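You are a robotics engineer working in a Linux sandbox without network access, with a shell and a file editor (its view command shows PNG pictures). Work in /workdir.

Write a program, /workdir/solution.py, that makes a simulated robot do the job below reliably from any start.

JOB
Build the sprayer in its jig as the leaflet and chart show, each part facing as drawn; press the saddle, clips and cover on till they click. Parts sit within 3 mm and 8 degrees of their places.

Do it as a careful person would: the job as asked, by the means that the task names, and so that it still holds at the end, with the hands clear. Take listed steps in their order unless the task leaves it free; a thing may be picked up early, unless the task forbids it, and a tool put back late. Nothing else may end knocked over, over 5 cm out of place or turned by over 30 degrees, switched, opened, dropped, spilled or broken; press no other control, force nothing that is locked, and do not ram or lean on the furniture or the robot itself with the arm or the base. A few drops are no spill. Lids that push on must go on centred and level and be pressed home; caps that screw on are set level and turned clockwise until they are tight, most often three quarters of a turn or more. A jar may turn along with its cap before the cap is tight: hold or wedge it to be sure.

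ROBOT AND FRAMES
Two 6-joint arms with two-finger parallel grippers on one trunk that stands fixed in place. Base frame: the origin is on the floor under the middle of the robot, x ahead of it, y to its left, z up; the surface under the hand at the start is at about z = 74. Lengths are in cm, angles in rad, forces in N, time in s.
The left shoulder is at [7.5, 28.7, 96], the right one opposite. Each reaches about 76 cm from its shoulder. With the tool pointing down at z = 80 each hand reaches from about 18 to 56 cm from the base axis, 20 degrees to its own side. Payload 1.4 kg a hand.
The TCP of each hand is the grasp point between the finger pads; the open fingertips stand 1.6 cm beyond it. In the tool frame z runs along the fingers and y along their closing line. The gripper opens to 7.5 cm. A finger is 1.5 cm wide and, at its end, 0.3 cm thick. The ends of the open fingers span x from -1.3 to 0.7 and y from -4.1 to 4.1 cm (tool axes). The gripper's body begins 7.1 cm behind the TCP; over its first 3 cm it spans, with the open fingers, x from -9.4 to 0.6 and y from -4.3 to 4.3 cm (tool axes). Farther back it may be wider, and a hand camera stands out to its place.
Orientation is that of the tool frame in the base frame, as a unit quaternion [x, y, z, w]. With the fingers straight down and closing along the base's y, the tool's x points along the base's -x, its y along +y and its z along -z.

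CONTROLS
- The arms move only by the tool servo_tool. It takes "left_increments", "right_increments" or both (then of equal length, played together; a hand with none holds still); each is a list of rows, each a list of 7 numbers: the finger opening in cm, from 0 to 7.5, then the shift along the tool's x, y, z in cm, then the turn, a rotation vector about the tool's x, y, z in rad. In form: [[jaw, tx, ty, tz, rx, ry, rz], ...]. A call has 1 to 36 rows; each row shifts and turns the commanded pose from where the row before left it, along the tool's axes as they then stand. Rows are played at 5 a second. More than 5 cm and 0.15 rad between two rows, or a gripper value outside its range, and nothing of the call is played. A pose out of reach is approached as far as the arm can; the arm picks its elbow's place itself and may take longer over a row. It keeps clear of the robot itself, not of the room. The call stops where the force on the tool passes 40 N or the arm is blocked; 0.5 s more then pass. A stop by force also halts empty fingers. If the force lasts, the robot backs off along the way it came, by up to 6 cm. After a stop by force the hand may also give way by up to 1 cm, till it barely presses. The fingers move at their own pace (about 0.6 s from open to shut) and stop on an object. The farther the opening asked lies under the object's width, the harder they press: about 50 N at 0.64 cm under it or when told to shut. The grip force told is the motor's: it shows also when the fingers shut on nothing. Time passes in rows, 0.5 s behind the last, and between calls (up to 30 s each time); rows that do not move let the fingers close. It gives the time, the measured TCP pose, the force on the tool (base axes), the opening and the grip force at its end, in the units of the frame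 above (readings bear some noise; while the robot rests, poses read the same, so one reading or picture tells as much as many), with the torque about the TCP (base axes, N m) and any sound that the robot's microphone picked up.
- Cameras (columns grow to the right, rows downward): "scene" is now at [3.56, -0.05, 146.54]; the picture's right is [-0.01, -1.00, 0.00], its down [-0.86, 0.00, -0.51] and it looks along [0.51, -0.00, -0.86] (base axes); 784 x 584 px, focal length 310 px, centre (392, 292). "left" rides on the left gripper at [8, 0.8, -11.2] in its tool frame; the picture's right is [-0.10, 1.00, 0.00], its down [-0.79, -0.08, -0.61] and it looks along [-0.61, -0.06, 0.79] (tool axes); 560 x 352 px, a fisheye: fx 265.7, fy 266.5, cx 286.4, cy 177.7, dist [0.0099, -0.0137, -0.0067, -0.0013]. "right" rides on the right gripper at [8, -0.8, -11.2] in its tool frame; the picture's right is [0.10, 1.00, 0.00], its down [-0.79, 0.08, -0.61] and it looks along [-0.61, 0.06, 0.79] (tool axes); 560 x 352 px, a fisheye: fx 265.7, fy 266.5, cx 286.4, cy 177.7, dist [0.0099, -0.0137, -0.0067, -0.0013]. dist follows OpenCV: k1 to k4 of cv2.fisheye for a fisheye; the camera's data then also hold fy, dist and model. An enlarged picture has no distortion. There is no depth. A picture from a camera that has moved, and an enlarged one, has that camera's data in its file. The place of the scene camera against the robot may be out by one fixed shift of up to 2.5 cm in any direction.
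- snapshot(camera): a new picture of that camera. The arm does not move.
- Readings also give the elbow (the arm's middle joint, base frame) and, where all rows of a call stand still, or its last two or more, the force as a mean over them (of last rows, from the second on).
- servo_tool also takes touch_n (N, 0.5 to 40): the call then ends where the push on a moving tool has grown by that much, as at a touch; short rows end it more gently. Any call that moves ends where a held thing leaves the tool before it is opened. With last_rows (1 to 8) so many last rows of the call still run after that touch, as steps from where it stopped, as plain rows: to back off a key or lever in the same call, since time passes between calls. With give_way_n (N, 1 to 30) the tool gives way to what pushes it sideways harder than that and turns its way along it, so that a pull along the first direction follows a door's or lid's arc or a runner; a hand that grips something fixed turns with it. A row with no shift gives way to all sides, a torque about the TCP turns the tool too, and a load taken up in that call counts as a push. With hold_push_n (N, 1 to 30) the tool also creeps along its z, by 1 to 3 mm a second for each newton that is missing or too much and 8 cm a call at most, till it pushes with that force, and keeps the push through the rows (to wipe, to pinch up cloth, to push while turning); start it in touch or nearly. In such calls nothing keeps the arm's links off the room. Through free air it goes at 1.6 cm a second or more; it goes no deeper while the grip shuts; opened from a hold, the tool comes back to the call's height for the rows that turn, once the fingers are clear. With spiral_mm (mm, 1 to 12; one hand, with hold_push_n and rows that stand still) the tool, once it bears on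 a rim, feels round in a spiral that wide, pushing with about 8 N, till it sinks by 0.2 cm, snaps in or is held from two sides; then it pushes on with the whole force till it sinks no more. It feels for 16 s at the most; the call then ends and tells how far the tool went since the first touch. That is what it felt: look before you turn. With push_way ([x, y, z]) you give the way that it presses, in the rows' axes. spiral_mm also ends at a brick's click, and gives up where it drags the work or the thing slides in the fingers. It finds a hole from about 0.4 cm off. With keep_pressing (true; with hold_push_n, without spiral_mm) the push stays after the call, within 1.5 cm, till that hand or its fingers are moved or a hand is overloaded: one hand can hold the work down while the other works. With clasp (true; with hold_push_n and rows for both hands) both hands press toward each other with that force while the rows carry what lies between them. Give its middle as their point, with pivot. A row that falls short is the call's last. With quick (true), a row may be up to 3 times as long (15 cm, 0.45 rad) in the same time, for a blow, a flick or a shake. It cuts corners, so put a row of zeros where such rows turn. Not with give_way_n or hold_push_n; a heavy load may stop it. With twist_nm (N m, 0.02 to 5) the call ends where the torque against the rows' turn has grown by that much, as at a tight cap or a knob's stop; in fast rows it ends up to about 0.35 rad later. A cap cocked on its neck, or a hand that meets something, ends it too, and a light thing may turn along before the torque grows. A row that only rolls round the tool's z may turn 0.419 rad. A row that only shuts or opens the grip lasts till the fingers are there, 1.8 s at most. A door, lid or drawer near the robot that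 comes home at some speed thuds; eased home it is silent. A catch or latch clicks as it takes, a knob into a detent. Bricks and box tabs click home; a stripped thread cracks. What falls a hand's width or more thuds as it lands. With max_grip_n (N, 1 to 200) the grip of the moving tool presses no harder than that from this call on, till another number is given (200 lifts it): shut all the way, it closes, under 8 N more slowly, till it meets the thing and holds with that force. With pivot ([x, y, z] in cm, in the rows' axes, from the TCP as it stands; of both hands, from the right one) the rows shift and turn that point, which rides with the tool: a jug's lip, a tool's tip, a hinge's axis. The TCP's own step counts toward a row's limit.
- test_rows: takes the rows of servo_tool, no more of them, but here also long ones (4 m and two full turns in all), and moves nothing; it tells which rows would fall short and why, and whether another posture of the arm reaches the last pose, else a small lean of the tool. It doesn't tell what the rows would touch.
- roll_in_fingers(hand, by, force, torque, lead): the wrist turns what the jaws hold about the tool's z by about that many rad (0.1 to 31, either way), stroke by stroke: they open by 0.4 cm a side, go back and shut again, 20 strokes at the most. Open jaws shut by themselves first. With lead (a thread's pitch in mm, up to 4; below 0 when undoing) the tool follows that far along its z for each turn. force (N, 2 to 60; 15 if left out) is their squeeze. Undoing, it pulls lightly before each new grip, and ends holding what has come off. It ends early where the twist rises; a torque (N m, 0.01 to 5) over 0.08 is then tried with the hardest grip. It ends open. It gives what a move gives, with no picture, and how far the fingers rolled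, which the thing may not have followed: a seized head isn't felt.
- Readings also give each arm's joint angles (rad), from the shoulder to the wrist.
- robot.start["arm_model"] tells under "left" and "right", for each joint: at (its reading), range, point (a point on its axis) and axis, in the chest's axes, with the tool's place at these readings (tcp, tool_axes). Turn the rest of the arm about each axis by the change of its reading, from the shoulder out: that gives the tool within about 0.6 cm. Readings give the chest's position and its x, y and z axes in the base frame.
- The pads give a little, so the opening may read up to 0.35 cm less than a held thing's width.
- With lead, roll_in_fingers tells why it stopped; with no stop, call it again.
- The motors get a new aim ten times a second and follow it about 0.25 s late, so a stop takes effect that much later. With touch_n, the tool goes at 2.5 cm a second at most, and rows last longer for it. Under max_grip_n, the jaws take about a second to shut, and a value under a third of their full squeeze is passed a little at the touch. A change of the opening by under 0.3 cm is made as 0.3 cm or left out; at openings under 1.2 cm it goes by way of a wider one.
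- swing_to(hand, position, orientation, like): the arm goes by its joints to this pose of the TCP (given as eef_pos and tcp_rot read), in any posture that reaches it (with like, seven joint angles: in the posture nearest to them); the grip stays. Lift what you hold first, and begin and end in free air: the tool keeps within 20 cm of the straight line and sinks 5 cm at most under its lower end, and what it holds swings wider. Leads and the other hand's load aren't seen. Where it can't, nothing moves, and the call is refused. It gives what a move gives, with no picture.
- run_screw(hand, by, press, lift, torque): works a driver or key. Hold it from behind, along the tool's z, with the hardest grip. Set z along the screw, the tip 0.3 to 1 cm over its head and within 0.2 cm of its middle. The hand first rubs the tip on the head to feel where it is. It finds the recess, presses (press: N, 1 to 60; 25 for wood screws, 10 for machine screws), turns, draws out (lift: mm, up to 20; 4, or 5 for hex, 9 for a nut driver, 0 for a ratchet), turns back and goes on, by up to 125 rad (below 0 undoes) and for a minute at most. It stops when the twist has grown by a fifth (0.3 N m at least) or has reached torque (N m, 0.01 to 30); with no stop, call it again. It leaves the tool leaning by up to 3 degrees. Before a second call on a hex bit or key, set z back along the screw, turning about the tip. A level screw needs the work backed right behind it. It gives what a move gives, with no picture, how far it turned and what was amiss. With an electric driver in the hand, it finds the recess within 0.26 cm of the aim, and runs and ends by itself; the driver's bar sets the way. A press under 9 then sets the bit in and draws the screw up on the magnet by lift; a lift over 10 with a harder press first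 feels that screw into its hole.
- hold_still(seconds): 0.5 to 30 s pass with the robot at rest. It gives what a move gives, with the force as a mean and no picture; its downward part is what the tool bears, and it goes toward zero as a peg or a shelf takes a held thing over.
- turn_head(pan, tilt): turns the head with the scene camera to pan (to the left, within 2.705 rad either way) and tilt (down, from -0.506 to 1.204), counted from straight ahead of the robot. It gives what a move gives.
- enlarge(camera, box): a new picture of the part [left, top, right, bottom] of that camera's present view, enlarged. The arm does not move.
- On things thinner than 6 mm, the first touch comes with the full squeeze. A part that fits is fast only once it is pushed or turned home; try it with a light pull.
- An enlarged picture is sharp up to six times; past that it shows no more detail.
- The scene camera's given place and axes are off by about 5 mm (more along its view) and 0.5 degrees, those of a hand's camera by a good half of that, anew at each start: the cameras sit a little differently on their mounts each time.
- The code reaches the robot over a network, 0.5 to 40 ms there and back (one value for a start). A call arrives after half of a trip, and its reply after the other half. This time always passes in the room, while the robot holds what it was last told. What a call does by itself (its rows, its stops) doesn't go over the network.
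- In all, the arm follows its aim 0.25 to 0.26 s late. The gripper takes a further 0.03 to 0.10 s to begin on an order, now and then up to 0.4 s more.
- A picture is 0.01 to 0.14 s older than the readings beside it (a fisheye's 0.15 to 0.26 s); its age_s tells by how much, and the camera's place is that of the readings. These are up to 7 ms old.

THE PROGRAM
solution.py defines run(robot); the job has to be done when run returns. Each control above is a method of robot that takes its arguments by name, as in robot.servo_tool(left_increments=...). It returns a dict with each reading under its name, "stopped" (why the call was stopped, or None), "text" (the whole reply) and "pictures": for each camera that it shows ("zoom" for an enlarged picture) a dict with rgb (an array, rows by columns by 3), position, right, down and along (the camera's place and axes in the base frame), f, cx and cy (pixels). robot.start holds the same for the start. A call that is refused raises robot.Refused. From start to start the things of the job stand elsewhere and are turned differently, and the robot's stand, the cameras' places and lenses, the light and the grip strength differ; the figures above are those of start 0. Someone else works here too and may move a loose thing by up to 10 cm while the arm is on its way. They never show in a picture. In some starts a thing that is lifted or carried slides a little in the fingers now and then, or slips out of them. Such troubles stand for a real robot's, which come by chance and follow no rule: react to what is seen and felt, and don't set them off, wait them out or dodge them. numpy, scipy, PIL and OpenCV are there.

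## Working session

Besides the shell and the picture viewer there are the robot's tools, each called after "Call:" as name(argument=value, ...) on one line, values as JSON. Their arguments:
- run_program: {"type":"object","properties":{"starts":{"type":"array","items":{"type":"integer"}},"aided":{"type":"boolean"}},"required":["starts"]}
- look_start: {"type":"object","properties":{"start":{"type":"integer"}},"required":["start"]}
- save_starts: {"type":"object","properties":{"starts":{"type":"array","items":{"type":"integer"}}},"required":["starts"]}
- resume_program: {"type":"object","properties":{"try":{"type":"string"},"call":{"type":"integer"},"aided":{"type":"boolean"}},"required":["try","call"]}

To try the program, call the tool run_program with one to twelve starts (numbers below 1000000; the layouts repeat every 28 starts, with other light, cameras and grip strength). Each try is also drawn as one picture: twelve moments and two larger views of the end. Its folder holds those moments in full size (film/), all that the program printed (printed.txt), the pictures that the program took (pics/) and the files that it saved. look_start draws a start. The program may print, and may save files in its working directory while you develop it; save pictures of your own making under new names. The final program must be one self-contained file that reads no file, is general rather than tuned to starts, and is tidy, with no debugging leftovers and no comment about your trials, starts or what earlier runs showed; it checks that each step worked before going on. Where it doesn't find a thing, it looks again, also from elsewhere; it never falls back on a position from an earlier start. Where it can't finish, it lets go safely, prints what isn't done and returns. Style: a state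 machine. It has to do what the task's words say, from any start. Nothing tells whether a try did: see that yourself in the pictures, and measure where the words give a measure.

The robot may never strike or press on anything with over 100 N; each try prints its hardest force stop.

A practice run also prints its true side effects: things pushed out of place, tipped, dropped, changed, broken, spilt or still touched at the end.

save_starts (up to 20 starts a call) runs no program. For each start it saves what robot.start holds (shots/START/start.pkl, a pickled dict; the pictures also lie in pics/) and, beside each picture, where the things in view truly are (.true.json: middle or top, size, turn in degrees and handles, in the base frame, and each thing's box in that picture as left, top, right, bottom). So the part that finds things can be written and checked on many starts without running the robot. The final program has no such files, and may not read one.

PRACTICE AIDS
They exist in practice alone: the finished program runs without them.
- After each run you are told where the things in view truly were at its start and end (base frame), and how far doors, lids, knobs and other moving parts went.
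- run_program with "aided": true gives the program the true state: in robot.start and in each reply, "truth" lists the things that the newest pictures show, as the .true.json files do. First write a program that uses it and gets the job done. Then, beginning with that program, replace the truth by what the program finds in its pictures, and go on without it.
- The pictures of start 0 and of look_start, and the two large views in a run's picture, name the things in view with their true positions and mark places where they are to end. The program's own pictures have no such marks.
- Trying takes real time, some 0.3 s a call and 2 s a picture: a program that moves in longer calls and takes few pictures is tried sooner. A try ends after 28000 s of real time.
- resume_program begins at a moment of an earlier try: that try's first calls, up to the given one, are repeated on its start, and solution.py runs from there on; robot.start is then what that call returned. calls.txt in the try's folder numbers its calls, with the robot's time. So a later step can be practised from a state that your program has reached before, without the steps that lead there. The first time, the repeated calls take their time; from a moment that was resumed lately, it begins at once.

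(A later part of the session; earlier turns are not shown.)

View /tmp/a.png

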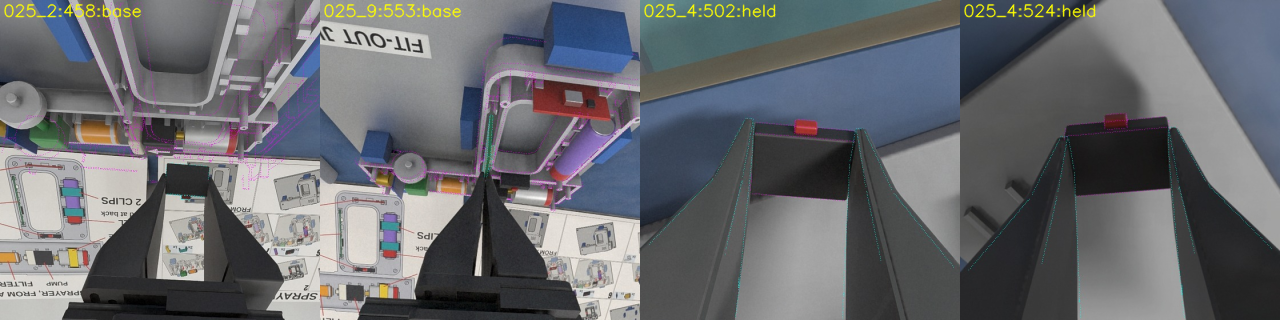

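```bash
cd /workdir; wc -l src/*; cat src/j_job.py
```

```text
   125 src/a_math.py
   123 src/b_solid.py
   293 src/c_fit.py
    68 src/d_arm.py
   364 src/e_models.py
   255 src/f_finder.py
   138 src/g_bench.py
   440 src/h_plan.py
   257 src/i_hand.py
   572 src/j_job.py
  2635 total


# ---------------------------------------------------------------- the job

GRIP_FORCE, PINCH_FORCE = 30, 6
STEP = 0.45


def backed_off(tool, by, up=0.0):
    return shifted(tool, up * EZ - by * tool[:3, 2])


def grip_depth(part, grip):
    """How far the tool has to back off till its fingers are clear of the part."""
    points = apply(inv(grip), skin_points(part.solid))
    near = (np.abs(points[:, 1]) < 4.5) & (points[:, 0] < 1.0) & (points[:, 0] > finger_at(points[:, 2], 1) - 0.4)
    return TIP + 0.5 - points[near, 2].min(initial=0.0)


class Job:
    """The state machine. Each state is a method that returns the next state."""

    def __init__(self, robot):
        self.robot, self.bench = robot, Bench()
        self.arms = {side: Arm(robot, name) for name, side in SIDES.items()}
        self.arm, self.ready, self.holding = self.arms[1], False, False
        self.part, self.before = None, ()
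        self.move = self.grip = self.first_grip = self.released_at = None
        self.tries, self.doubts = Counter(), []

    def run(self, state):
        while state is not None:
            checkpoint(self, state)  #dev
            try:
                state = state()
            except (Stopped, self.robot.Refused):
                note_stop(self)  #dev
                state = self.recover if self.allowed('recover', 8) else None
        missing = [part.name for part in self.bench.parts if not part.built]
        print('Not done: ' + ', '.join(missing) if missing else 'The sprayer is built.')
        if self.doubts:
            print('Not surely in place: ' + ', '.join(self.doubts))

    def allowed(self, what, times):
        """Counts a try at something for the present part, and tells whether it is still within its number."""
        self.tries[self.part and self.part.name, what] += 1
        return self.tries[self.part and self.part.name, what] <= times

    def go(self, side, tool):
        """Takes an empty hand to a pose, with the other one out of its way."""
        relief = self.bench.relief()
        self.arm = self.arms[-side]
        self.arm.park(relief)
        self.arm = self.arms[side]
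        self.arm.travel(tool, relief)

    def clear_hands(self):
        relief = self.bench.relief()
        for self.arm in (self.arm, self.arms[-self.arm.side]):
            self.arm.park(relief)

    # ------------------------------------------------------------ finding things

    def overview(self):
        """A sharp picture of the whole table, with both hands out of the way."""
        self.clear_hands()
        wide = self.robot.snapshot(camera='scene')['pictures']['scene']
        size = np.array(wide['rgb'].shape[1::-1])
        corners = [[size / 2 + np.array([(i, j), (i + 1, j + 1)]) * size * wide['f'] / 1760 for i in range(-2, 2)]
                   for j in (-1, 0)]
        tiles = [[self.robot.enlarge(camera='scene', box=box.ravel().tolist())['pictures']['zoom'] for box in row]
                 for row in corners]
        view = View.of(dict(tiles[0][0], rgb=np.vstack([np.hstack([tile['rgb'] for tile in row]) for row in tiles])))
        view.T = View.of(wide).T
        return view

    def set_up(self):
        """Finds the jig, measures both arms against it, and finds the parts."""
        bench = self.bench
        for pan, tilt in ((0, 1.0), (0, 0.92), (0.2, 1.06), (-0.2, 1.06)):
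            self.robot.turn_head(pan=pan, tilt=tilt)
            view = self.overview()
            if bench.find_jig(view):
                break
        else:
            return self.finish
        calibration = Calibration(self.arms, bench)
        for arm in self.arms.values():
            arm.jaw, found = 4.0, 0
            for T in calibration.viewpoints(arm):
                if found < 7:
                    self.go(arm.side, T)
                    found += calibration.observe(arm)
            note('cal', arm.name, found, len(calibration.finger_views))  #dev
            if found < 3:
                return self.set_up if self.allowed('set up', 1) else self.finish
        note('calibration', calibration.unknowns[:12], calibration.unknowns[12:], (calibration.misfits(calibration.unknowns) ** 2).sum(1).round())  #dev
        bench.survey(view)
        note_bench(self, view)  #dev
        self.ready = True
        return self.choose

    def choose(self):
        """Takes up the leaflet's next part; before the shell, those that have to be moved early."""
        bench = self.bench
        todo = [part for part in bench.parts if not part.built]
        if not todo:
            return self.finish
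        self.part, self.before = todo[0], ()
        if self.part is bench.shell:
            for i, part in enumerate(todo[1:-1], 1):
                if part.T is not None and not part.stays and must_move_early(part, bench, todo[:i]):
                    self.part, self.before = part, todo[:i]
                    break
        if self.part.T is None:
            return self.search
        return self.check if bench.in_shell(self.part) and not self.part.measured else self.plan

    def search(self):
        """Looks over the table for a part, and where that fails, from above with a hand's camera."""
        part, bench = self.part, self.bench
        if not self.allowed('search', 7):
            return self.finish
        view = self.overview()
        bench.survey(view)
        note_bench(self, view)  #dev
        places = [bench.jig[:3, 3] + (x, y, 0) for y in (0, 18, -18, 36, -36) for x in (6, -10)]
        for place in [part.last_seen] * (part.last_seen is not None) + places:
            if part.T is not None or part.kind.large:
                break
            place = np.r_[place[:2], TABLE_Z + 2]
            found = plan_view(place, bench.relief(), 27, ARMS)
            if found:
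                self.arms[found[0]].jaw = WIDE_OPEN
                self.go(*found)
                bench.find_small(self.arm.look(place, 16, []), [part])
                note('scan', place, part.T is not None)  #dev
        return self.choose if part.T is not None or self.allowed('miss', 1) else self.finish

    def sighted(self, T, anew=True):
        """Where the hand's camera sees the loose part that should be at T; None if it isn't near.

        Anew, and where the view allows it, every way in which the part might lie there is considered.
        """
        part, arm, bench = self.part, self.arm, self.bench
        kind, others = part.kind, bench.backdrop([part])
        if kind.large:
            view = arm.look(blend(arm.T, T, 0.5)[:3, 3], 13, others)
        else:
            view = arm.look(T[:3, 3], 2 * kind.reach + 1.5, others)
        if part.measured:
            return T if self.anchor(view, T, anew) else None
        if anew and not kind.large and not kind.thin and view.T[2, 2] < -0.4:
            quality, seen = sight(kind, view, T[:3, 3], bench.ground(), 0.15, T)
        else:
            doubt = 0.6 if anew else 0.2
            tilt, yaw = (0.01, 0.04) if kind.large else (0.02, 0.04) if kind.thin else (0.02, 0.1)
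            info = spread((doubt, doubt, doubt / 2.5), (tilt, tilt, yaw))
            fits = [fit_pose(part.solid, T @ flip, [view], info, 0.35, search=1.6 * doubt)
                    for flip in FLIPS[:4 if anew and kind.thin else 1]]
            fit = fits[np.argmax([bias * fit.count * (fit.score - 0.35) for bias, fit in zip((1.3, 1.1, 1, 1), fits)])]
            quality, seen = fit.score - 0.2, fit.T
        note_fit(self, 'sight', view, part, T, seen, quality)  #dev
        return kind.nearest_twin(seen, T) if quality > 0.18 else None

    def anchor(self, view, T, first):
        """Corrects the arm's bias by where a view shows the shell, or the jig; the part in work is at T."""
        bench, arm = self.bench, self.arm
        solid, base = (SHELL.solid, bench.shell.T) if bench.shell.built else (JIG, bench.jig)
        others, views, doubt = view.others, [view], 0.35 if first else 0.12
        if first and not self.part.kind.large:
            views.insert(0, arm.look(blend(T, base, 0.3)[:3, 3], 13, others[:-1]))
        for each in views:
            each.others = [thing for thing in others if thing[0] is not solid] + [(self.part.solid, T)]
        fit = fit_pose(solid, base, views, spread(doubt, doubt / 30), 0.25, arm.T[:3, 3], 1.5 * doubt)
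        note_fit(self, 'base', views[0], None, base, fit.T, fit.score, solid, count=fit.count)  #dev
        view.others = others
        if fit.score > 0.4:
            arm.correct(base @ inv(fit.T), view)
        return fit.score > 0.4

    # ------------------------------------------------------------ picking a part up

    def plan(self):
        part, bench = self.part, self.bench
        if not self.allowed('plan', 14):
            return self.finish
        source, self.move = plan_pick(part, bench, self.before)
        note_move(self, source)  #dev
        if self.move is None:
            if self.before and not self.allowed('no early plan', 1):
                part.stays = True
                return self.choose
            if part.measured and part.kind.apart(part.T, bench.seat(part))[0] < 0.5:
                self.doubts.append(part.name)
                return self.accept
            part.lose()
            return self.search if self.allowed('no plan', 2) else self.finish
        part.T, self.grip = source, self.move.grip
        return self.approach

    def approach(self):
        """Brings the open fingers round the part, sighting it twice on the way."""
        part, depth = self.part, grip_depth(self.part, self.grip)
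        arm = self.arms[self.move.side]
        arm.jaw = min(WIDE_OPEN, self.move.width + 2 * PICK_SPARE)
        self.go(arm.side, backed_off(part.T @ self.grip, depth + 2.5, 1.0))
        for last in (False, True):
            seen = self.sighted(part.T, not last)
            if seen is None:
                part.failures.append((arm.side, self.grip))
                part.lose()
                return self.search
            shift, angle = part.kind.apart(seen, part.T)
            part.T = seen
            if shift > 1.0 or angle > 0.2:
                return self.plan
            arm.reach(backed_off(seen @ self.grip, 0 if last else depth), *((0.08, 0.1) if last else (0.3, 0.4)))
        miss = (arm.T - part.T @ self.grip)[:3, 3]
        note('reach', miss, arm.force)  #dev
        if 0.15 < miss[2] < 0.55 and norm(miss[:2]) > 0.15:
            arm.relax()
            part.T = shifted(part.T, miss[2] * EZ)
            arm.reach(shifted(part.T @ self.grip, 0.1 * EZ), 0.08, 0.15)
            miss = (arm.T - part.T @ self.grip)[:3, 3]
            note('reach again', miss, arm.force)  #dev
        return self.grasp if norm(miss) < 0.45 else self.let_go

    def gripping(self):
        least = 0 if self.move.rough else self.move.width - (0.5 if self.part.kind.snaps else 0.33)
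        return max(least, 0.03) < self.arm.gap < self.move.width + 0.1

    def grasp(self):
        part, arm = self.part, self.arm
        planned = inv(self.grip)
        off = twist_between(planned, inv(arm.T) @ part.T, np.zeros(3))
        self.grip = self.first_grip = inv(moved(planned, off * (1, 0, 1, 0, 1, 0), np.zeros(3)))
        arm.set_jaw(0, GRIP_FORCE)
        note('gap', arm.gap, self.move.width, 'F', arm.force)  #dev
        if not self.gripping():
            return self.let_go
        self.holding, part.measured = True, False
        arm.line(shifted(arm.T, 2.5 * EZ))
        if self.gripping() and (self.measure_grip(self.look_at_load(), 0.6) or self.move.rough):
            return self.carry
        arm.line(shifted(arm.T, -2.2 * EZ))
        return self.let_go

    def let_go(self):
        """Gives up a grip; the part is then sighted anew."""
        arm, tool = self.arm, self.arm.T
        self.holding = False
        self.part.failures.append((arm.side, self.move.grip))
        arm.relax()
        arm.set_jaw(max(arm.gap, self.move.width) + 2 * PICK_SPARE)
        arm.line(backed_off(tool, grip_depth(self.part, self.grip) + 1.5, 1.0))
        return self.relocate

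    def relocate(self):
        part = self.part
        part.measured = False
        if not self.bench.in_shell(part):
            seen = self.sighted(part.T)
            if seen is None:
                part.lose()
            part.T = seen
        return self.choose

    def held(self):
        return self.arm.T @ inv(self.grip)

    def look_at_load(self):
        part, arm = self.part, self.arm
        middle = blend(arm.T, self.held(), 0.5 if part.kind.large else 1)[:3, 3]
        return arm.look(middle, 13 if part.kind.large else max(4.5, part.kind.reach + 1.5), self.bench.backdrop([part]))

    def measure_grip(self, view, search):
        """Measures how the part lies in the fingers, where it may have slid, and tells whether it is seen there."""
        part, arm, T = self.part, self.arm, self.held()
        tcp, square = arm.T[:3, 3], 0.03 if part.kind.large else 0.01
        info = spread(0.3, 0.2) if self.move.rough else spread((0.15, 0.03, 0.15), (square, 0.1, square), arm.T)
        fit = fit_pose(part.solid, T, [view], info, 0.3, tcp, search, arm.T @ inv(self.first_grip))
        if fit.score < 0.4:
            info = spread((0.4, 0.03, 0.4), (square, 0.2, square), arm.T)
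            slid = max((fit_pose(part.solid, moved(T, np.r_[0, 0, 0, angle * arm.T[:3, 1]], tcp), [view], info, 0.35, tcp, 1.2)
                        for angle in (0, -0.25, 0.25, -0.5, 0.5)), key=lambda fit: fit.score)
            if slid.score > 0.5 and slid.count > 0.5 * fit.count:
                fit, self.first_grip = slid, inv(slid.T) @ arm.T
        note_fit(self, 'held', view, part, T, fit.T, fit.score, count=fit.count)  #dev
        if fit.score > 0.35:
            self.grip = inv(fit.T) @ arm.T
        return fit.score > 0.35

    # ------------------------------------------------------------ putting it in

    def rise(self):
        """How far above its seat the part is to be let go, so that the fingers, as they hold it, stay clear."""
        if self.move.stop != 'seat':
            return 0.0
        seat = self.part.kind.nearest_twin(self.bench.seat(self.part), self.move.target)
        fingers = apply(seat @ self.grip, finger_cloud(self.move.width, 0.1))
        planned = (self.move.target - seat)[2, 3]
        return float(np.clip(self.bench.relief([self.part]).sunk(fingers) + 0.1, 0, planned + 0.6))

    def mouth(self):
        """How far above its place the part begins to enter it."""
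        return self.part.kind.entry if self.move.stop == 'seat' else 0.0

    def tool_for(self, offset):
        """The tool's pose that has the held part at its place, or so far from it."""
        held = self.held()
        place = self.bench.seat(self.part) if self.move.stop == 'seat' else self.move.target
        return self.part.kind.nearest_twin(shifted(place, offset), held) @ self.grip

    def carry(self):
        part, arm, move = self.part, self.arm, self.move
        goal = shifted(move.target, (self.mouth() + 1.3) * EZ) @ self.grip
        if move.stop == 'table':
            goal = shifted(move.target, 1.5 * EZ) @ move.grip
        elif not reachable(arm.side, move.target @ self.grip):
            return self.lay_aside
        arm.travel(goal, self.bench.relief([part]), apply(inv(self.grip), skin_points(part.solid)[::3]))
        return self.put_down if move.stop == 'table' else self.align

    def lay_aside(self):
        """Plans to put the held part down, so that it can be taken better."""
        part, arm = self.part, self.arm
        part.failures.append((arm.side, self.move.grip))
        arm.line(shifted(arm.T, 3 * EZ))
        in_hand, move = plan_put_down(part, self.bench, arm.side, self.grip)
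        if move is None or not self.allowed('lay aside', 4):
            move = self.move._replace(target=part.T, grip=self.grip, stop='table')
        else:
            self.grip = self.first_grip = inv(in_hand)
        self.move = move
        note_move(self, self.held())  #dev
        return self.carry

    def align(self):
        """Brings the part just over the mouth of its place."""
        part, arm = self.part, self.arm
        for looks in range(4):
            view = self.look_at_load()
            seen = self.measure_grip(view, 0.3)
            anchored = self.anchor(view, self.held(), not looks)
            if not (looks or seen and anchored) and self.allowed('unseen', 2):
                return self.lay_aside
            goal = self.tool_for((0.35 + max(self.mouth(), self.rise())) * EZ)
            if not reachable(arm.side, goal) and self.allowed('unreachable', 2):
                return self.lay_aside
            error = twist_between(arm.T, goal, self.held()[:3, 3])
            note('align', error[:3], error[3:] / DEG)  #dev
            arm.settle(goal, 0.05, 0.3)
            if norm(error[:2]) < 0.15 and abs(error[2]) < 0.5 and norm(error[3:]) * part.kind.reach < 0.25:
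                break
        return self.insert

    def lower(self, aside, rise):
        """Lowers the part in short steps, steering it on the way, and tells how far above its place it stays."""
        arm = self.arm
        goal, caught, stalls = self.tool_for(aside + rise * EZ), self.mouth() - 0.65 - rise, 0
        left = (arm.T - goal)[2, 3]
        while left > 0.07 and stalls < 2:
            step = STEP if left > caught else left
            arm.line(shifted(goal, max(left - step, -0.1) * EZ), 0.5)
            if (arm.T - goal)[2, 3] > max(caught, 0.07):
                arm.steer(goal, 0.09)
            stalls += left - (arm.T - goal)[2, 3] < 0.3 * min(step, left)
            left = (arm.T - goal)[2, 3]
            note('  step', (arm.T - goal)[:3, 3], arm.force)  #dev
        for _ in range(2):
            if (arm.T - goal)[2, 3] > 0.1 and arm.force[2] < 4:
                arm.push(-1.5 * EZ, arm.T[:3, 3])
                note('  push', (arm.T - goal)[:3, 3], arm.force)  #dev
        view = self.look_at_load()
        self.measure_grip(view, 0.3)
        self.anchor(view, self.held(), False)
        note('inserted rise', rise, (arm.T - self.tool_for(np.zeros(3)))[:3, 3])  #dev
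        return (arm.T - self.tool_for(np.zeros(3)))[2, 3]

    def insert(self):
        """Puts the part in; where it catches, it is tried a little aside, mostly along the camera's sight."""
        arm, kind, rise = self.arm, self.part.kind, self.rise()
        ahead = unit((self.held() - arm.camera())[:3, 3] * (1, 1, 0))
        deep_enough = max(rise + 0.27, 0.45 * kind.snaps, 0 if kind.large else self.mouth() - 0.65)
        for along, across in ((0, 0), (0.22, 0), (-0.22, 0), (0, 0.16), (0, -0.16), (0.45, 0), (-0.45, 0)):
            aside = along * ahead + across * np.cross(EZ, ahead)
            if along or across:
                arm.relax()
                arm.line(shifted(arm.T, 0.4 * EZ), 0.6)
                arm.settle(self.tool_for(aside + (0.35 + max(self.mouth(), rise)) * EZ), 0.05, 0.3)
            if self.lower(aside, rise) < deep_enough:
                return self.release
        arm.relax()
        return self.lay_aside if self.allowed('caught', 2) else self.release

    def put_down(self):
        """Sets the part on a level spot."""
        part, arm, target = self.part, self.arm, self.move.target
        self.measure_grip(self.look_at_load(), 0.3)
        tool = target @ self.move.grip
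        T = part.kind.nearest_twin(tool @ inv(self.grip), target)
        level = part.kind.levelled(T)[0] if part.kind.levelled(target)[1] < 0.05 else T
        floor = apply(target, part.solid.corners)[:, 2].min()
        goal = part.kind.lying(level[:3, :3], (*level[:2, 3], floor)) @ inv(T) @ tool
        goal = goal if reachable(arm.side, goal) else tool
        arm.reach(shifted(goal, 0.5 * EZ), 0.3, 0.3)
        arm.line(shifted(goal, -0.2 * EZ), 0.5)
        note('down', twist_between(arm.T, goal, goal[:3, 3]), arm.force)  #dev
        return self.release

    def release(self):
        """Opens the fingers as far as there is room, and backs off along them."""
        part, arm, width = self.part, self.arm, self.move.width
        part.T, tool, relief = self.held(), arm.T, self.bench.relief([part])
        spares = [spare for spare in (0.3, PICK_SPARE) if relief.sunk(apply(tool, finger_cloud(width, spare + 0.15))) < 0]
        arm.relax()
        self.holding, self.released_at = False, tool
        arm.set_jaw(width + 2 * max(spares, default=RELEASE_SPARE))
        note('released', arm.gap, (arm.T - tool)[:3, 3])  #dev
        depth = grip_depth(part, self.grip)
        arm.line(backed_off(tool, depth), 0.8)
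        arm.line(backed_off(tool, depth + 1.5, 1.0))
        note_truth(self)  #dev
        return self.check if self.move.stop == 'seat' else self.relocate

    # ------------------------------------------------------------ checking, mending and pressing

    def look_at_part(self):
        """A view of the part in work, made true by the shell or the jig; none if they aren't seen."""
        part, arm = self.part, self.arm
        view = arm.look(blend(arm.T, part.T, 0.7 if part.kind.large else 1)[:3, 3],
                        14 if part.kind.large else max(4.5, part.kind.reach + 2), self.bench.backdrop([part]))
        return [view] if self.anchor(view, part.T, True) else []

    def fit_in_shell(self, views):
        """The pose of the part in work that fits these views best; if it isn't at its seat, it may be turned."""
        part = self.part
        seat = part.kind.nearest_twin(self.bench.seat(part), part.T)
        starts = [(part.T, 0.6)] + [(seat, 0)] * (part.kind.apart(part.T, seat)[0] < 1.5)
        fits = [fit_pose(part.solid, T, views, spread(0.3, 0.12), 0.3, search=search) for T, search in starts]
        if max(fit.score for fit in fits) < 0.55 and not part.kind.large:
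            T = starts[-1][0]
            fits += [fit_pose(part.solid, moved(T, np.r_[0, 0, 0.2, angle * axis], T[:3, 3]), views, spread(0.5, 0.2), 0.45, search=0.7)
                     for axis in T[:3, :3].T for angle in (-0.6, -0.3, 0.3, 0.6)]
        return max(fits, key=lambda fit: fit.score)

    def check(self):
        """Measures from two or three sides how the part lies in its seat."""
        part, bench, kind = self.part, self.bench, self.part.kind
        if not self.allowed('check', 14):
            return self.finish
        near_hand = norm((self.arm.T - part.T)[:3, 3]) < (16 if kind.large else 9)
        views, fit = self.look_at_part() if near_hand else [], None
        for looks in range(3):
            rays = [unit(part.T[:3, 3] - view.T[:3, 3]) for view in views]
            facing = part.T[:3, np.argmin(part.solid.hi - part.solid.lo)] * kind.thin
            found = plan_view(part.middle(), bench.relief(), 27 if kind.large else 19, (self.arm.side, -self.arm.side), rays, facing)
            if found:
                self.arms[found[0]].jaw = 6.0
                self.go(*found)
                views = self.look_at_part() + views
            if len(views) < 2:
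                continue
            fit = self.fit_in_shell(views)
            shift, angle = kind.apart(fit.T, bench.seat(part))
            for k, view in enumerate(views): note_fit(self, 'placed%d' % k, view, part, kind.nearest_twin(bench.seat(part), fit.T), fit.T, fit.score, count=fit.count, quiet=k)  #dev
            note('CHECK', part.name, shift, angle / DEG)  #dev
            leeway = 1.6 if part.clicked else 1.0 if len(views) < 3 else 1.3
            if fit.score > 0.42 and shift < 0.2 * leeway and angle < (5.5 + 3 * (kind is JET)) * DEG * leeway ** 0.7:
                part.T = fit.T
                return self.press if kind.snaps and not part.clicked and self.allowed('press', 3) else self.accept
            if len(views) > 2 or fit.score > 0.5 and kind.snaps and not part.clicked:
                break
        if fit is None or fit.score < 0.35:
            part.lose()
            return self.search
        part.T, part.measured = fit.T, True
        return self.mend

    def mend(self):
        """Chooses how to set right a part that doesn't sit well: by a pinch, a press, or a new grip."""
        part, seat = self.part, self.bench.seat(self.part)
        aside, angle = norm((part.T - seat)[:2, 3]), part.kind.apart(part.T, seat)[1]
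        if part.clicked and not part.kind.large:
            self.doubts.append(part.name)
            return self.accept
        if aside < 0.45 and angle < 30 * DEG:
            turned = abs(rotvec(part.kind.nearest_twin(part.T, seat) @ inv(seat))[2]) > 0.5 * angle
            if part.kind is JET and self.released_at is not None and turned and self.allowed('pinch', 2):
                return self.pinch
            if angle < 20 * DEG and self.allowed('press', 3):
                return self.press
        return self.plan

    def pinch(self):
        """Squares the part by shutting the fingers lightly where they let go of it."""
        part, tool, arm = self.part, self.released_at, self.arms[self.move.side]
        depth, arm.jaw = grip_depth(part, self.grip), self.move.width + 2 * PICK_SPARE
        self.go(arm.side, backed_off(tool, depth + 1.5, 1.0))
        self.look_at_part()
        arm.reach(backed_off(tool, depth), 0.2, 0.3)
        arm.reach(tool, 0.08, 0.15)
        arm.set_jaw(0, PINCH_FORCE)
        note('pinch', arm.gap)  #dev
        return self.release

    def press(self):
        """Presses the part down with shut fingertips: one that snaps till it clicks, any other lightly."""
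        part, bench = self.part, self.bench
        for spot in part.kind.press_at:
            point = apply(part.kind.nearest_twin(part.T, bench.seat(part)), spot)
            found = plan_press(point, bench.relief())
            if not found:
                continue
            side, tool = found
            arm = self.arms[side]
            arm.jaw, arm.clicks = 0.0, 0
            self.go(side, shifted(tool, 2 * EZ))
            note('press', arm.name, _desc(side, tool))  #dev
            self.look_at_part()
            arm.reach(shifted(tool, 0.5 * EZ), 0.08, 0.2)
            arm.line(shifted(tool, -0.1 * EZ), 0.5)
            note('touch', (arm.T - tool)[:3, 3], arm.force)  #dev
            touching = arm.command
            for _ in range(8 if part.kind.snaps else 1):
                if not arm.clicks and arm.force[2] < 31:
                    arm.push(-4.0 * EZ, point)
                    note('push', (arm.T - tool)[:3, 3], arm.force, arm.clicks)  #dev
            arm.play([touching], 1.0)
            arm.line(shifted(tool, 2 * EZ))
            part.clicked |= arm.clicks > 0
            note_truth(self)  #dev
            if arm.clicks:
                break
        self.arm.set_jaw(4.0)
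        return self.check

    def accept(self):
        part, bench = self.part, self.bench
        part.T, part.built = part.T if part is bench.shell else bench.seat(part), True
        self.released_at = None
        note_truth(self, True)  #dev
        return self.choose

    # ------------------------------------------------------------ troubles and the end

    def recover(self):
        """After a move that was stopped: lifts the hand, and goes on with its load or looks for the part."""
        part, arm = self.part, self.arm
        arm.resume()
        if self.holding and self.gripping():
            arm.line(shifted(arm.T, 1.5 * EZ))
            return self.carry if self.allowed('carry on', 1) else self.lay_aside
        if self.holding:
            part.T, self.holding = self.held(), False
        arm.line(backed_off(arm.T, 2.0, 2.0))
        if not self.ready:
            return self.set_up
        if not part.built:
            part.lose()
        return self.choose

    def finish(self):
        self.clear_hands()


def run(robot):
    robot = Recorder(robot)  #dev
    if resumed(robot): return  #dev
    job = Job(robot)
    job.run(job.set_up)
```

```bash
cd /workdir; cat src/i_hand.py
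```

```text
# ---------------------------------------------------------------- moving an arm and looking with its camera

# For each joint: its backlash, how far its friction lets it trail its command, and its stiffness in N cm.
PLAY = np.array([0.002, 0, 0, 0, 0.002, 0])
TRAIL = np.array([0.002, 0.0065, 0.005, 0.004, 0.004, 0.003])
STIFFNESS = np.array([8000, 8000, 8000, 1000, 1000, 1000])


class Stopped(Exception):
    """A move did not run to its end."""


class Arm:
    """One arm. Its poses are corrected by the calibration, and near the work by a bias that the camera measures."""

    def __init__(self, robot, name):
        self.robot, self.name, self.side = robot, name, SIDES[name]
        self.offsets, self.mount, self.bias = np.zeros(6), camera_mount(self.side), pose()
        lens = robot.start['pictures'][name]
        self.lens = lens['f'], np.array([lens['cx'], lens['cy']]), np.array(lens['rgb'].shape[1::-1])
        self.links = None
        self.read(robot.start)
        self.command = self.motors
        self.jaw, self.parked, self.clicks = WIDE_OPEN, False, 0

    def read(self, reply):
        """Takes the joint angles, refined by the finer reading of the tool's place."""
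        angles = np.delete(reply[self.name + '_joint angles'], 2)
        place = np.array(reply[self.name + '_eef_pos'])
        J = jacobian(self.side, angles, place)[:3]
        miss = place - forward(self.side, angles)[:3, 3]
        self.motors = angles + J.T @ np.linalg.solve(J @ J.T + 200 * np.eye(3), miss)
        self.links = self.motors if self.links is None else np.clip(self.links, self.motors - PLAY, self.motors + PLAY)
        self.gap, self.force = reply[self.name + '_finger_gap'], np.array(reply[self.name + '_contact_force'])

    @property
    def joints(self):
        return self.links + sag(self.side, self.links) + self.offsets

    @property
    def T(self):
        return self.bias @ forward(self.side, self.joints)

    def send(self, rows, **options):
        for first in range(0, len(rows), 36):
            reply = self.robot.servo_tool(**{self.name + '_increments': rows[first:first + 36]}, **options)
            self.read(reply)
            self.clicks += len(re.findall('snap|click', str(reply.get('heard'))))
            note_reply(reply)  #dev
            if reply['stopped'] or 'out of reach' in reply['text']:
                self.command = self.motors
                raise Stopped(reply['stopped'])

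    def resume(self):
        """After a stop, lets the arm and the fingers come to rest."""
        self.send([[self.jaw] + [0.0] * 6] * 4)
        self.command = self.motors

    def play(self, commands, pace, rest=1):
        """Commands the motors through these angles, easing in and out, at up to pace cm a row."""
        commands = np.vstack([self.command, np.clip(commands, JOINT_LO + 0.03, JOINT_HI - 0.03)])
        tools = forward(self.side, commands)
        cost = [max(norm(step[:3, 3]) / pace, norm(rotvec(step)) / min(0.12, 0.06 * pace), 1e-6)
                for step in inv(tools[:-1]) @ tools[1:]]
        marks, count = np.r_[0, np.cumsum(cost)], math.ceil(sum(cost))
        speeds = np.r_[0.3, 0.7, np.ones(count - 2), 0.7, 0.3] if count > 1 else np.ones(1)
        times = np.r_[0, np.cumsum(speeds)] * marks[-1] / speeds.sum()
        tools = forward(self.side, np.stack([np.interp(times, marks, angles) for angles in commands.T], 1))
        rows = [[self.jaw, *step[:3, 3].tolist(), *rotvec(step).tolist()] for step in inv(tools[:-1]) @ tools[1:]]
        self.command, self.parked = commands[-1], False
        self.send(rows + [[self.jaw] + [0.0] * 6] * rest)

    def follow(self, waypoints, pace):
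        """Moves the joints through these angles; each first takes up its backlash and its friction."""
        lead = self.motors - self.links + np.clip(self.command - self.motors, -TRAIL, TRAIL)
        commands, last = [], self.links
        for links in waypoints - self.offsets - sag(self.side, waypoints - self.offsets):
            lead = np.where(np.abs(links - last) > 2e-4, np.sign(links - last) * (TRAIL + 0.8 * PLAY), lead)
            commands += [last + lead] * (not commands) + [links + lead]
            last = links
        self.play(commands, pace)

    def relax(self):
        """Takes back whatever push the command still has."""
        self.play([self.motors + np.clip(self.command - self.motors, -TRAIL, TRAIL)], 1.0, 0)

    def line(self, goal, pace=1.2):
        """Moves the tool in a straight line."""
        start = self.T
        tools = np.array([blend(start, goal, f) for f in np.linspace(0, 1, 2 + int(norm((goal - start)[:3, 3])))[1:]])
        self.follow(inverse(self.side, inv(self.bias) @ tools)[0], pace)

    def wrist_turn(self, shift, yaw=0.0):
        """The turn of the last three joints that shifts the tool over the table and turns it about the vertical."""
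        J = jacobian(self.side, self.joints, self.T[:3, 3])[[0, 1, 5], 3:] * [[1], [1], [8]]
        return np.r_[0, 0, 0, np.linalg.solve(J.T @ J + 2 * np.eye(3), J.T @ [shift[0], shift[1], 8 * yaw])]

    def steer(self, goal, within):
        """Turns the wrist till the tool is over the goal, unless it is already; tells whether it was."""
        error = twist_between(self.T, goal, self.T[:3, 3])
        there = norm(error[:2]) < within and abs(error[5]) < within / 6
        if not there:
            self.follow((self.joints + self.wrist_turn(error, error[5]))[None], 1.0)
        return there

    def settle(self, goal, within=0.05, height=0.15):
        """Corrects the tool's place till it is at the goal; the last bit is left to the wrist."""
        for _ in range(5):
            error = twist_between(self.T, goal, goal[:3, 3])
            if abs(error[2]) > height or norm(error[:2]) > 0.35 or norm(error[3:5]) > 0.025:
                self.line(goal)
            elif self.steer(goal, within):
                return

    def reach(self, goal, within=0.05, height=0.15):
        self.line(goal)
        self.settle(goal, within, height)

    def travel(self, goal, relief, load=np.zeros((0, 3)), clearance=2.0):
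        """Swings to a pose by the joints, lifting the hand and its load over what stands in the way."""
        self.bias = pose()
        fingers = [finger_cloud(gap, 0, FINGER_CORNERS) for gap in (self.gap, self.jaw)]
        cloud = np.vstack([BODY_POINTS[self.side], *fingers, load])
        share = np.linspace(0, 1, 61)[:, None]
        direct = forward(self.side, self.joints + share * (inverse(self.side, goal)[0] - self.joints))
        inward = unit((shoulder(self.side) - direct[:, :3, 3]) * (1, 1, 0)) * np.sin(np.pi * share)
        routes = []
        for pull in (0, 5, 10, 15):
            tools = shifted(direct, pull * inward)
            lift = np.maximum(0, relief.sunk(apply(tools, cloud), 1.2) + clearance)
            routes.append((lift.max() + 0.2 * pull, tools, lift))
        _, tools, lift = min(routes, key=lambda route: route[0])
        height = np.pad(tools[:, 2, 3] + lift, 1, 'edge')
        height = np.max([height[:-2], height[1:-1], height[2:]], 0)
        tools[:, 2, 3] = np.minimum(np.maximum.accumulate(height), np.maximum.accumulate(height[::-1])[::-1])
        self.follow(inverse(self.side, np.concatenate([tools, [goal]]))[0], 3.0 if len(load) else 4.2)

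    def park(self, relief):
        """Moves the hand out of the other's way and out of the scene camera's view."""
        if not self.parked:
            self.travel(pose(DOWN, (24, 58 * self.side, 100)), relief, clearance=4.0)
            self.parked = True

    def set_jaw(self, opening, force=None):
        self.jaw = float(np.clip(opening, 0, WIDE_OPEN))
        self.send([[self.jaw] + [0.0] * 6] * 3, **({'max_grip_n': force} if force else {}))

    def push(self, force, point, pace=0.8):
        """Sets the command as far beyond the present one as it takes to press on a point with this force."""
        torques = jacobian(self.side, self.joints, point)[:3].T @ force
        self.play(self.command + np.linspace(0, 1, 5)[1:, None] * torques / STIFFNESS, pace, 2)

    def correct(self, change, view):
        """Takes it that the hand, and the view that it has just taken, truly lie changed by so much."""
        self.bias, view.T = change @ self.bias, change @ view.T
        view.others[-1] = self.hand()

    def hand(self):
        return hand_solid(max(self.gap, 0)), self.T

    def camera(self):
        return self.T @ self.mount

    def look(self, point, radius, others):
        """An enlarged view of what lies within a radius of a point, with the things known to be in it."""
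        to = apply(inv(self.camera()), point)
        f, centre, size = self.lens
        half = np.array([f * min(0.62, math.atan(radius / norm(to))), 10])
        centre = np.clip(centre + f * angle_between(to, EZ) * unit(to[:2]), half, size - half)
        box = np.rint(np.r_[centre - half, centre + half]).astype(int).tolist()
        view = View.of(self.robot.enlarge(camera=self.name, box=box)['pictures']['zoom'])
        view.T, view.others = self.camera(), others + [self.hand()]
        return view


# ---------------------------------------------------------------- calibration

Glimpse = namedtuple('Glimpse', 'arm links whiten camera')


class Calibration:
    """Finds the joints' offsets, the cameras' mounts and the jig's place from views of the jig and the fingers."""
    POSTURES = [(15, 0, 0, 12), (5, 0, 55, 11), (20, 0, -60, 10), (35, 0, 10, 8), (0, 18, -35, 8), (25, -15, 85, 8),
                (30, 15, -90, 8), (-10, -15, 15, 8), (25, 0, 35, 9), (25, 0, -30, 9), (40, 0, 60, 9), (40, 0, -60, 9)]
    JIG_SCALE = 0.993
    DOUBT = np.r_[np.tile(np.repeat([0.035, 0.25, 0.006], [6, 3, 3]), 2), 2.0, 2.0, 0.015]

    def __init__(self, arms, bench):
        self.arms, self.bench, self.first_guess = arms, bench, bench.jig
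        self.jig_views, self.finger_views = [], []
        self.unknowns = np.zeros(len(self.DOUBT))

    def viewpoints(self, arm):
        """Poses over the jig, turned many ways, from which the hand's camera looks at it."""
        for tilt, roll, yaw, height in self.POSTURES:
            middle = self.bench.jig[:3, 3]
            heading = math.atan2(*(middle - shoulder(arm.side))[1::-1])
            rot = rz(heading) @ ry(-tilt * DEG) @ rx(arm.side * roll * DEG) @ rz(arm.side * yaw * DEG) @ DOWN
            camera = pose(rot, height * EZ) @ camera_mount(arm.side)
            aim = camera[:3, 3] - camera[:3, 2] * camera[2, 3] / camera[2, 2]
            T = pose(rot, middle - 0.7 * aim + height * EZ)
            q, slack = inverse(arm.side, T)
            if slack > 1.5 and np.minimum(q - JOINT_LO, JOINT_HI - q).min() > 0.12:
                yield T

    def observe(self, arm):
        """Measures the jig and the fingers from where the arm stands; tells whether the jig was found."""
        jig = self.bench.jig
        view = arm.look(jig[:3, 3], 15, [(TABLE, pose()), (JIG, jig)])
        hand, view.others = view.others[2], [view.others[0], view.others[2]]
        small, tcp = view.cut(np.zeros(2), view.size, 0.5), arm.T[:3, 3]
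        fit = fit_pose(JIG, jig, [small], spread(2.5, 0.08), reach=1.5, pivot=tcp, search=3.5, most=400)
        for reach, picture in ((0.6, small), (0.2, view)):
            fit = fit_pose(JIG, fit.T, [picture], spread(2.5, 0.08), reach=reach, pivot=tcp)
        if fit.score < 0.45:
            return False
        links, camera = arm.joints - arm.offsets, inv(fit.T) @ view.T
        camera[:3, 3] *= self.JIG_SCALE
        self.jig_views.append(Glimpse(arm, links, self.whitener(fit, 0.05, 0.002), camera))
        view.others = [(TABLE, pose()), (JIG, fit.T)]
        fit = fit_pose(*hand, [view], spread(0.4, 0.02), reach=0.25, pivot=tcp, search=0.6)
        if fit.score > 0.5 and fit.count > 20:
            self.finger_views.append(Glimpse(arm, links, self.whitener(fit, 0.1, 0.03), inv(fit.T) @ view.T))
        self.solve()
        return True

    @staticmethod
    def whitener(fit, shift, rot):
        return np.linalg.inv(np.linalg.cholesky(np.linalg.inv(fit.info) + np.linalg.inv(spread(shift, rot))))

    def adopt(self, unknowns):
        for arm, own in zip(self.arms.values(), unknowns[:24].reshape(2, 12)):
            arm.offsets, arm.mount = own[:6], camera_mount(arm.side) @ pose(turn(own[9:]), own[6:9])
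        self.bench.jig = moved(self.first_guess, np.r_[unknowns[24:26], 0, 0, 0, unknowns[26]], self.first_guess[:3, 3])

    def misfits(self, unknowns):
        self.adopt(unknowns)
        rows = []
        for views in (self.jig_views, self.finger_views):
            for arm, links, whiten, camera in views:
                tool = forward(arm.side, links + arm.offsets)
                seen = (self.bench.jig if views is self.jig_views else tool) @ camera
                rows.append(whiten @ twist_between(tool @ arm.mount, seen, tool[:3, 3]))
        return np.array(rows)

    def solve(self):
        weights = 1.0
        for _ in range(3):
            misfits = self.misfits(self.unknowns)
            slopes = np.stack([((self.misfits(self.unknowns + 0.01 * step) - misfits) * weights).ravel() / 0.01
                               for step in np.diag(self.DOUBT)], 1)
            change = np.linalg.solve(slopes.T @ slopes + np.eye(len(self.DOUBT)),
                                     -slopes.T @ (misfits * weights).ravel() - self.unknowns / self.DOUBT)
            self.unknowns = self.unknowns + change * self.DOUBT
            weights = 1 / np.sqrt(1 + (self.misfits(self.unknowns) ** 2).sum(1, keepdims=True) / 25)
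```

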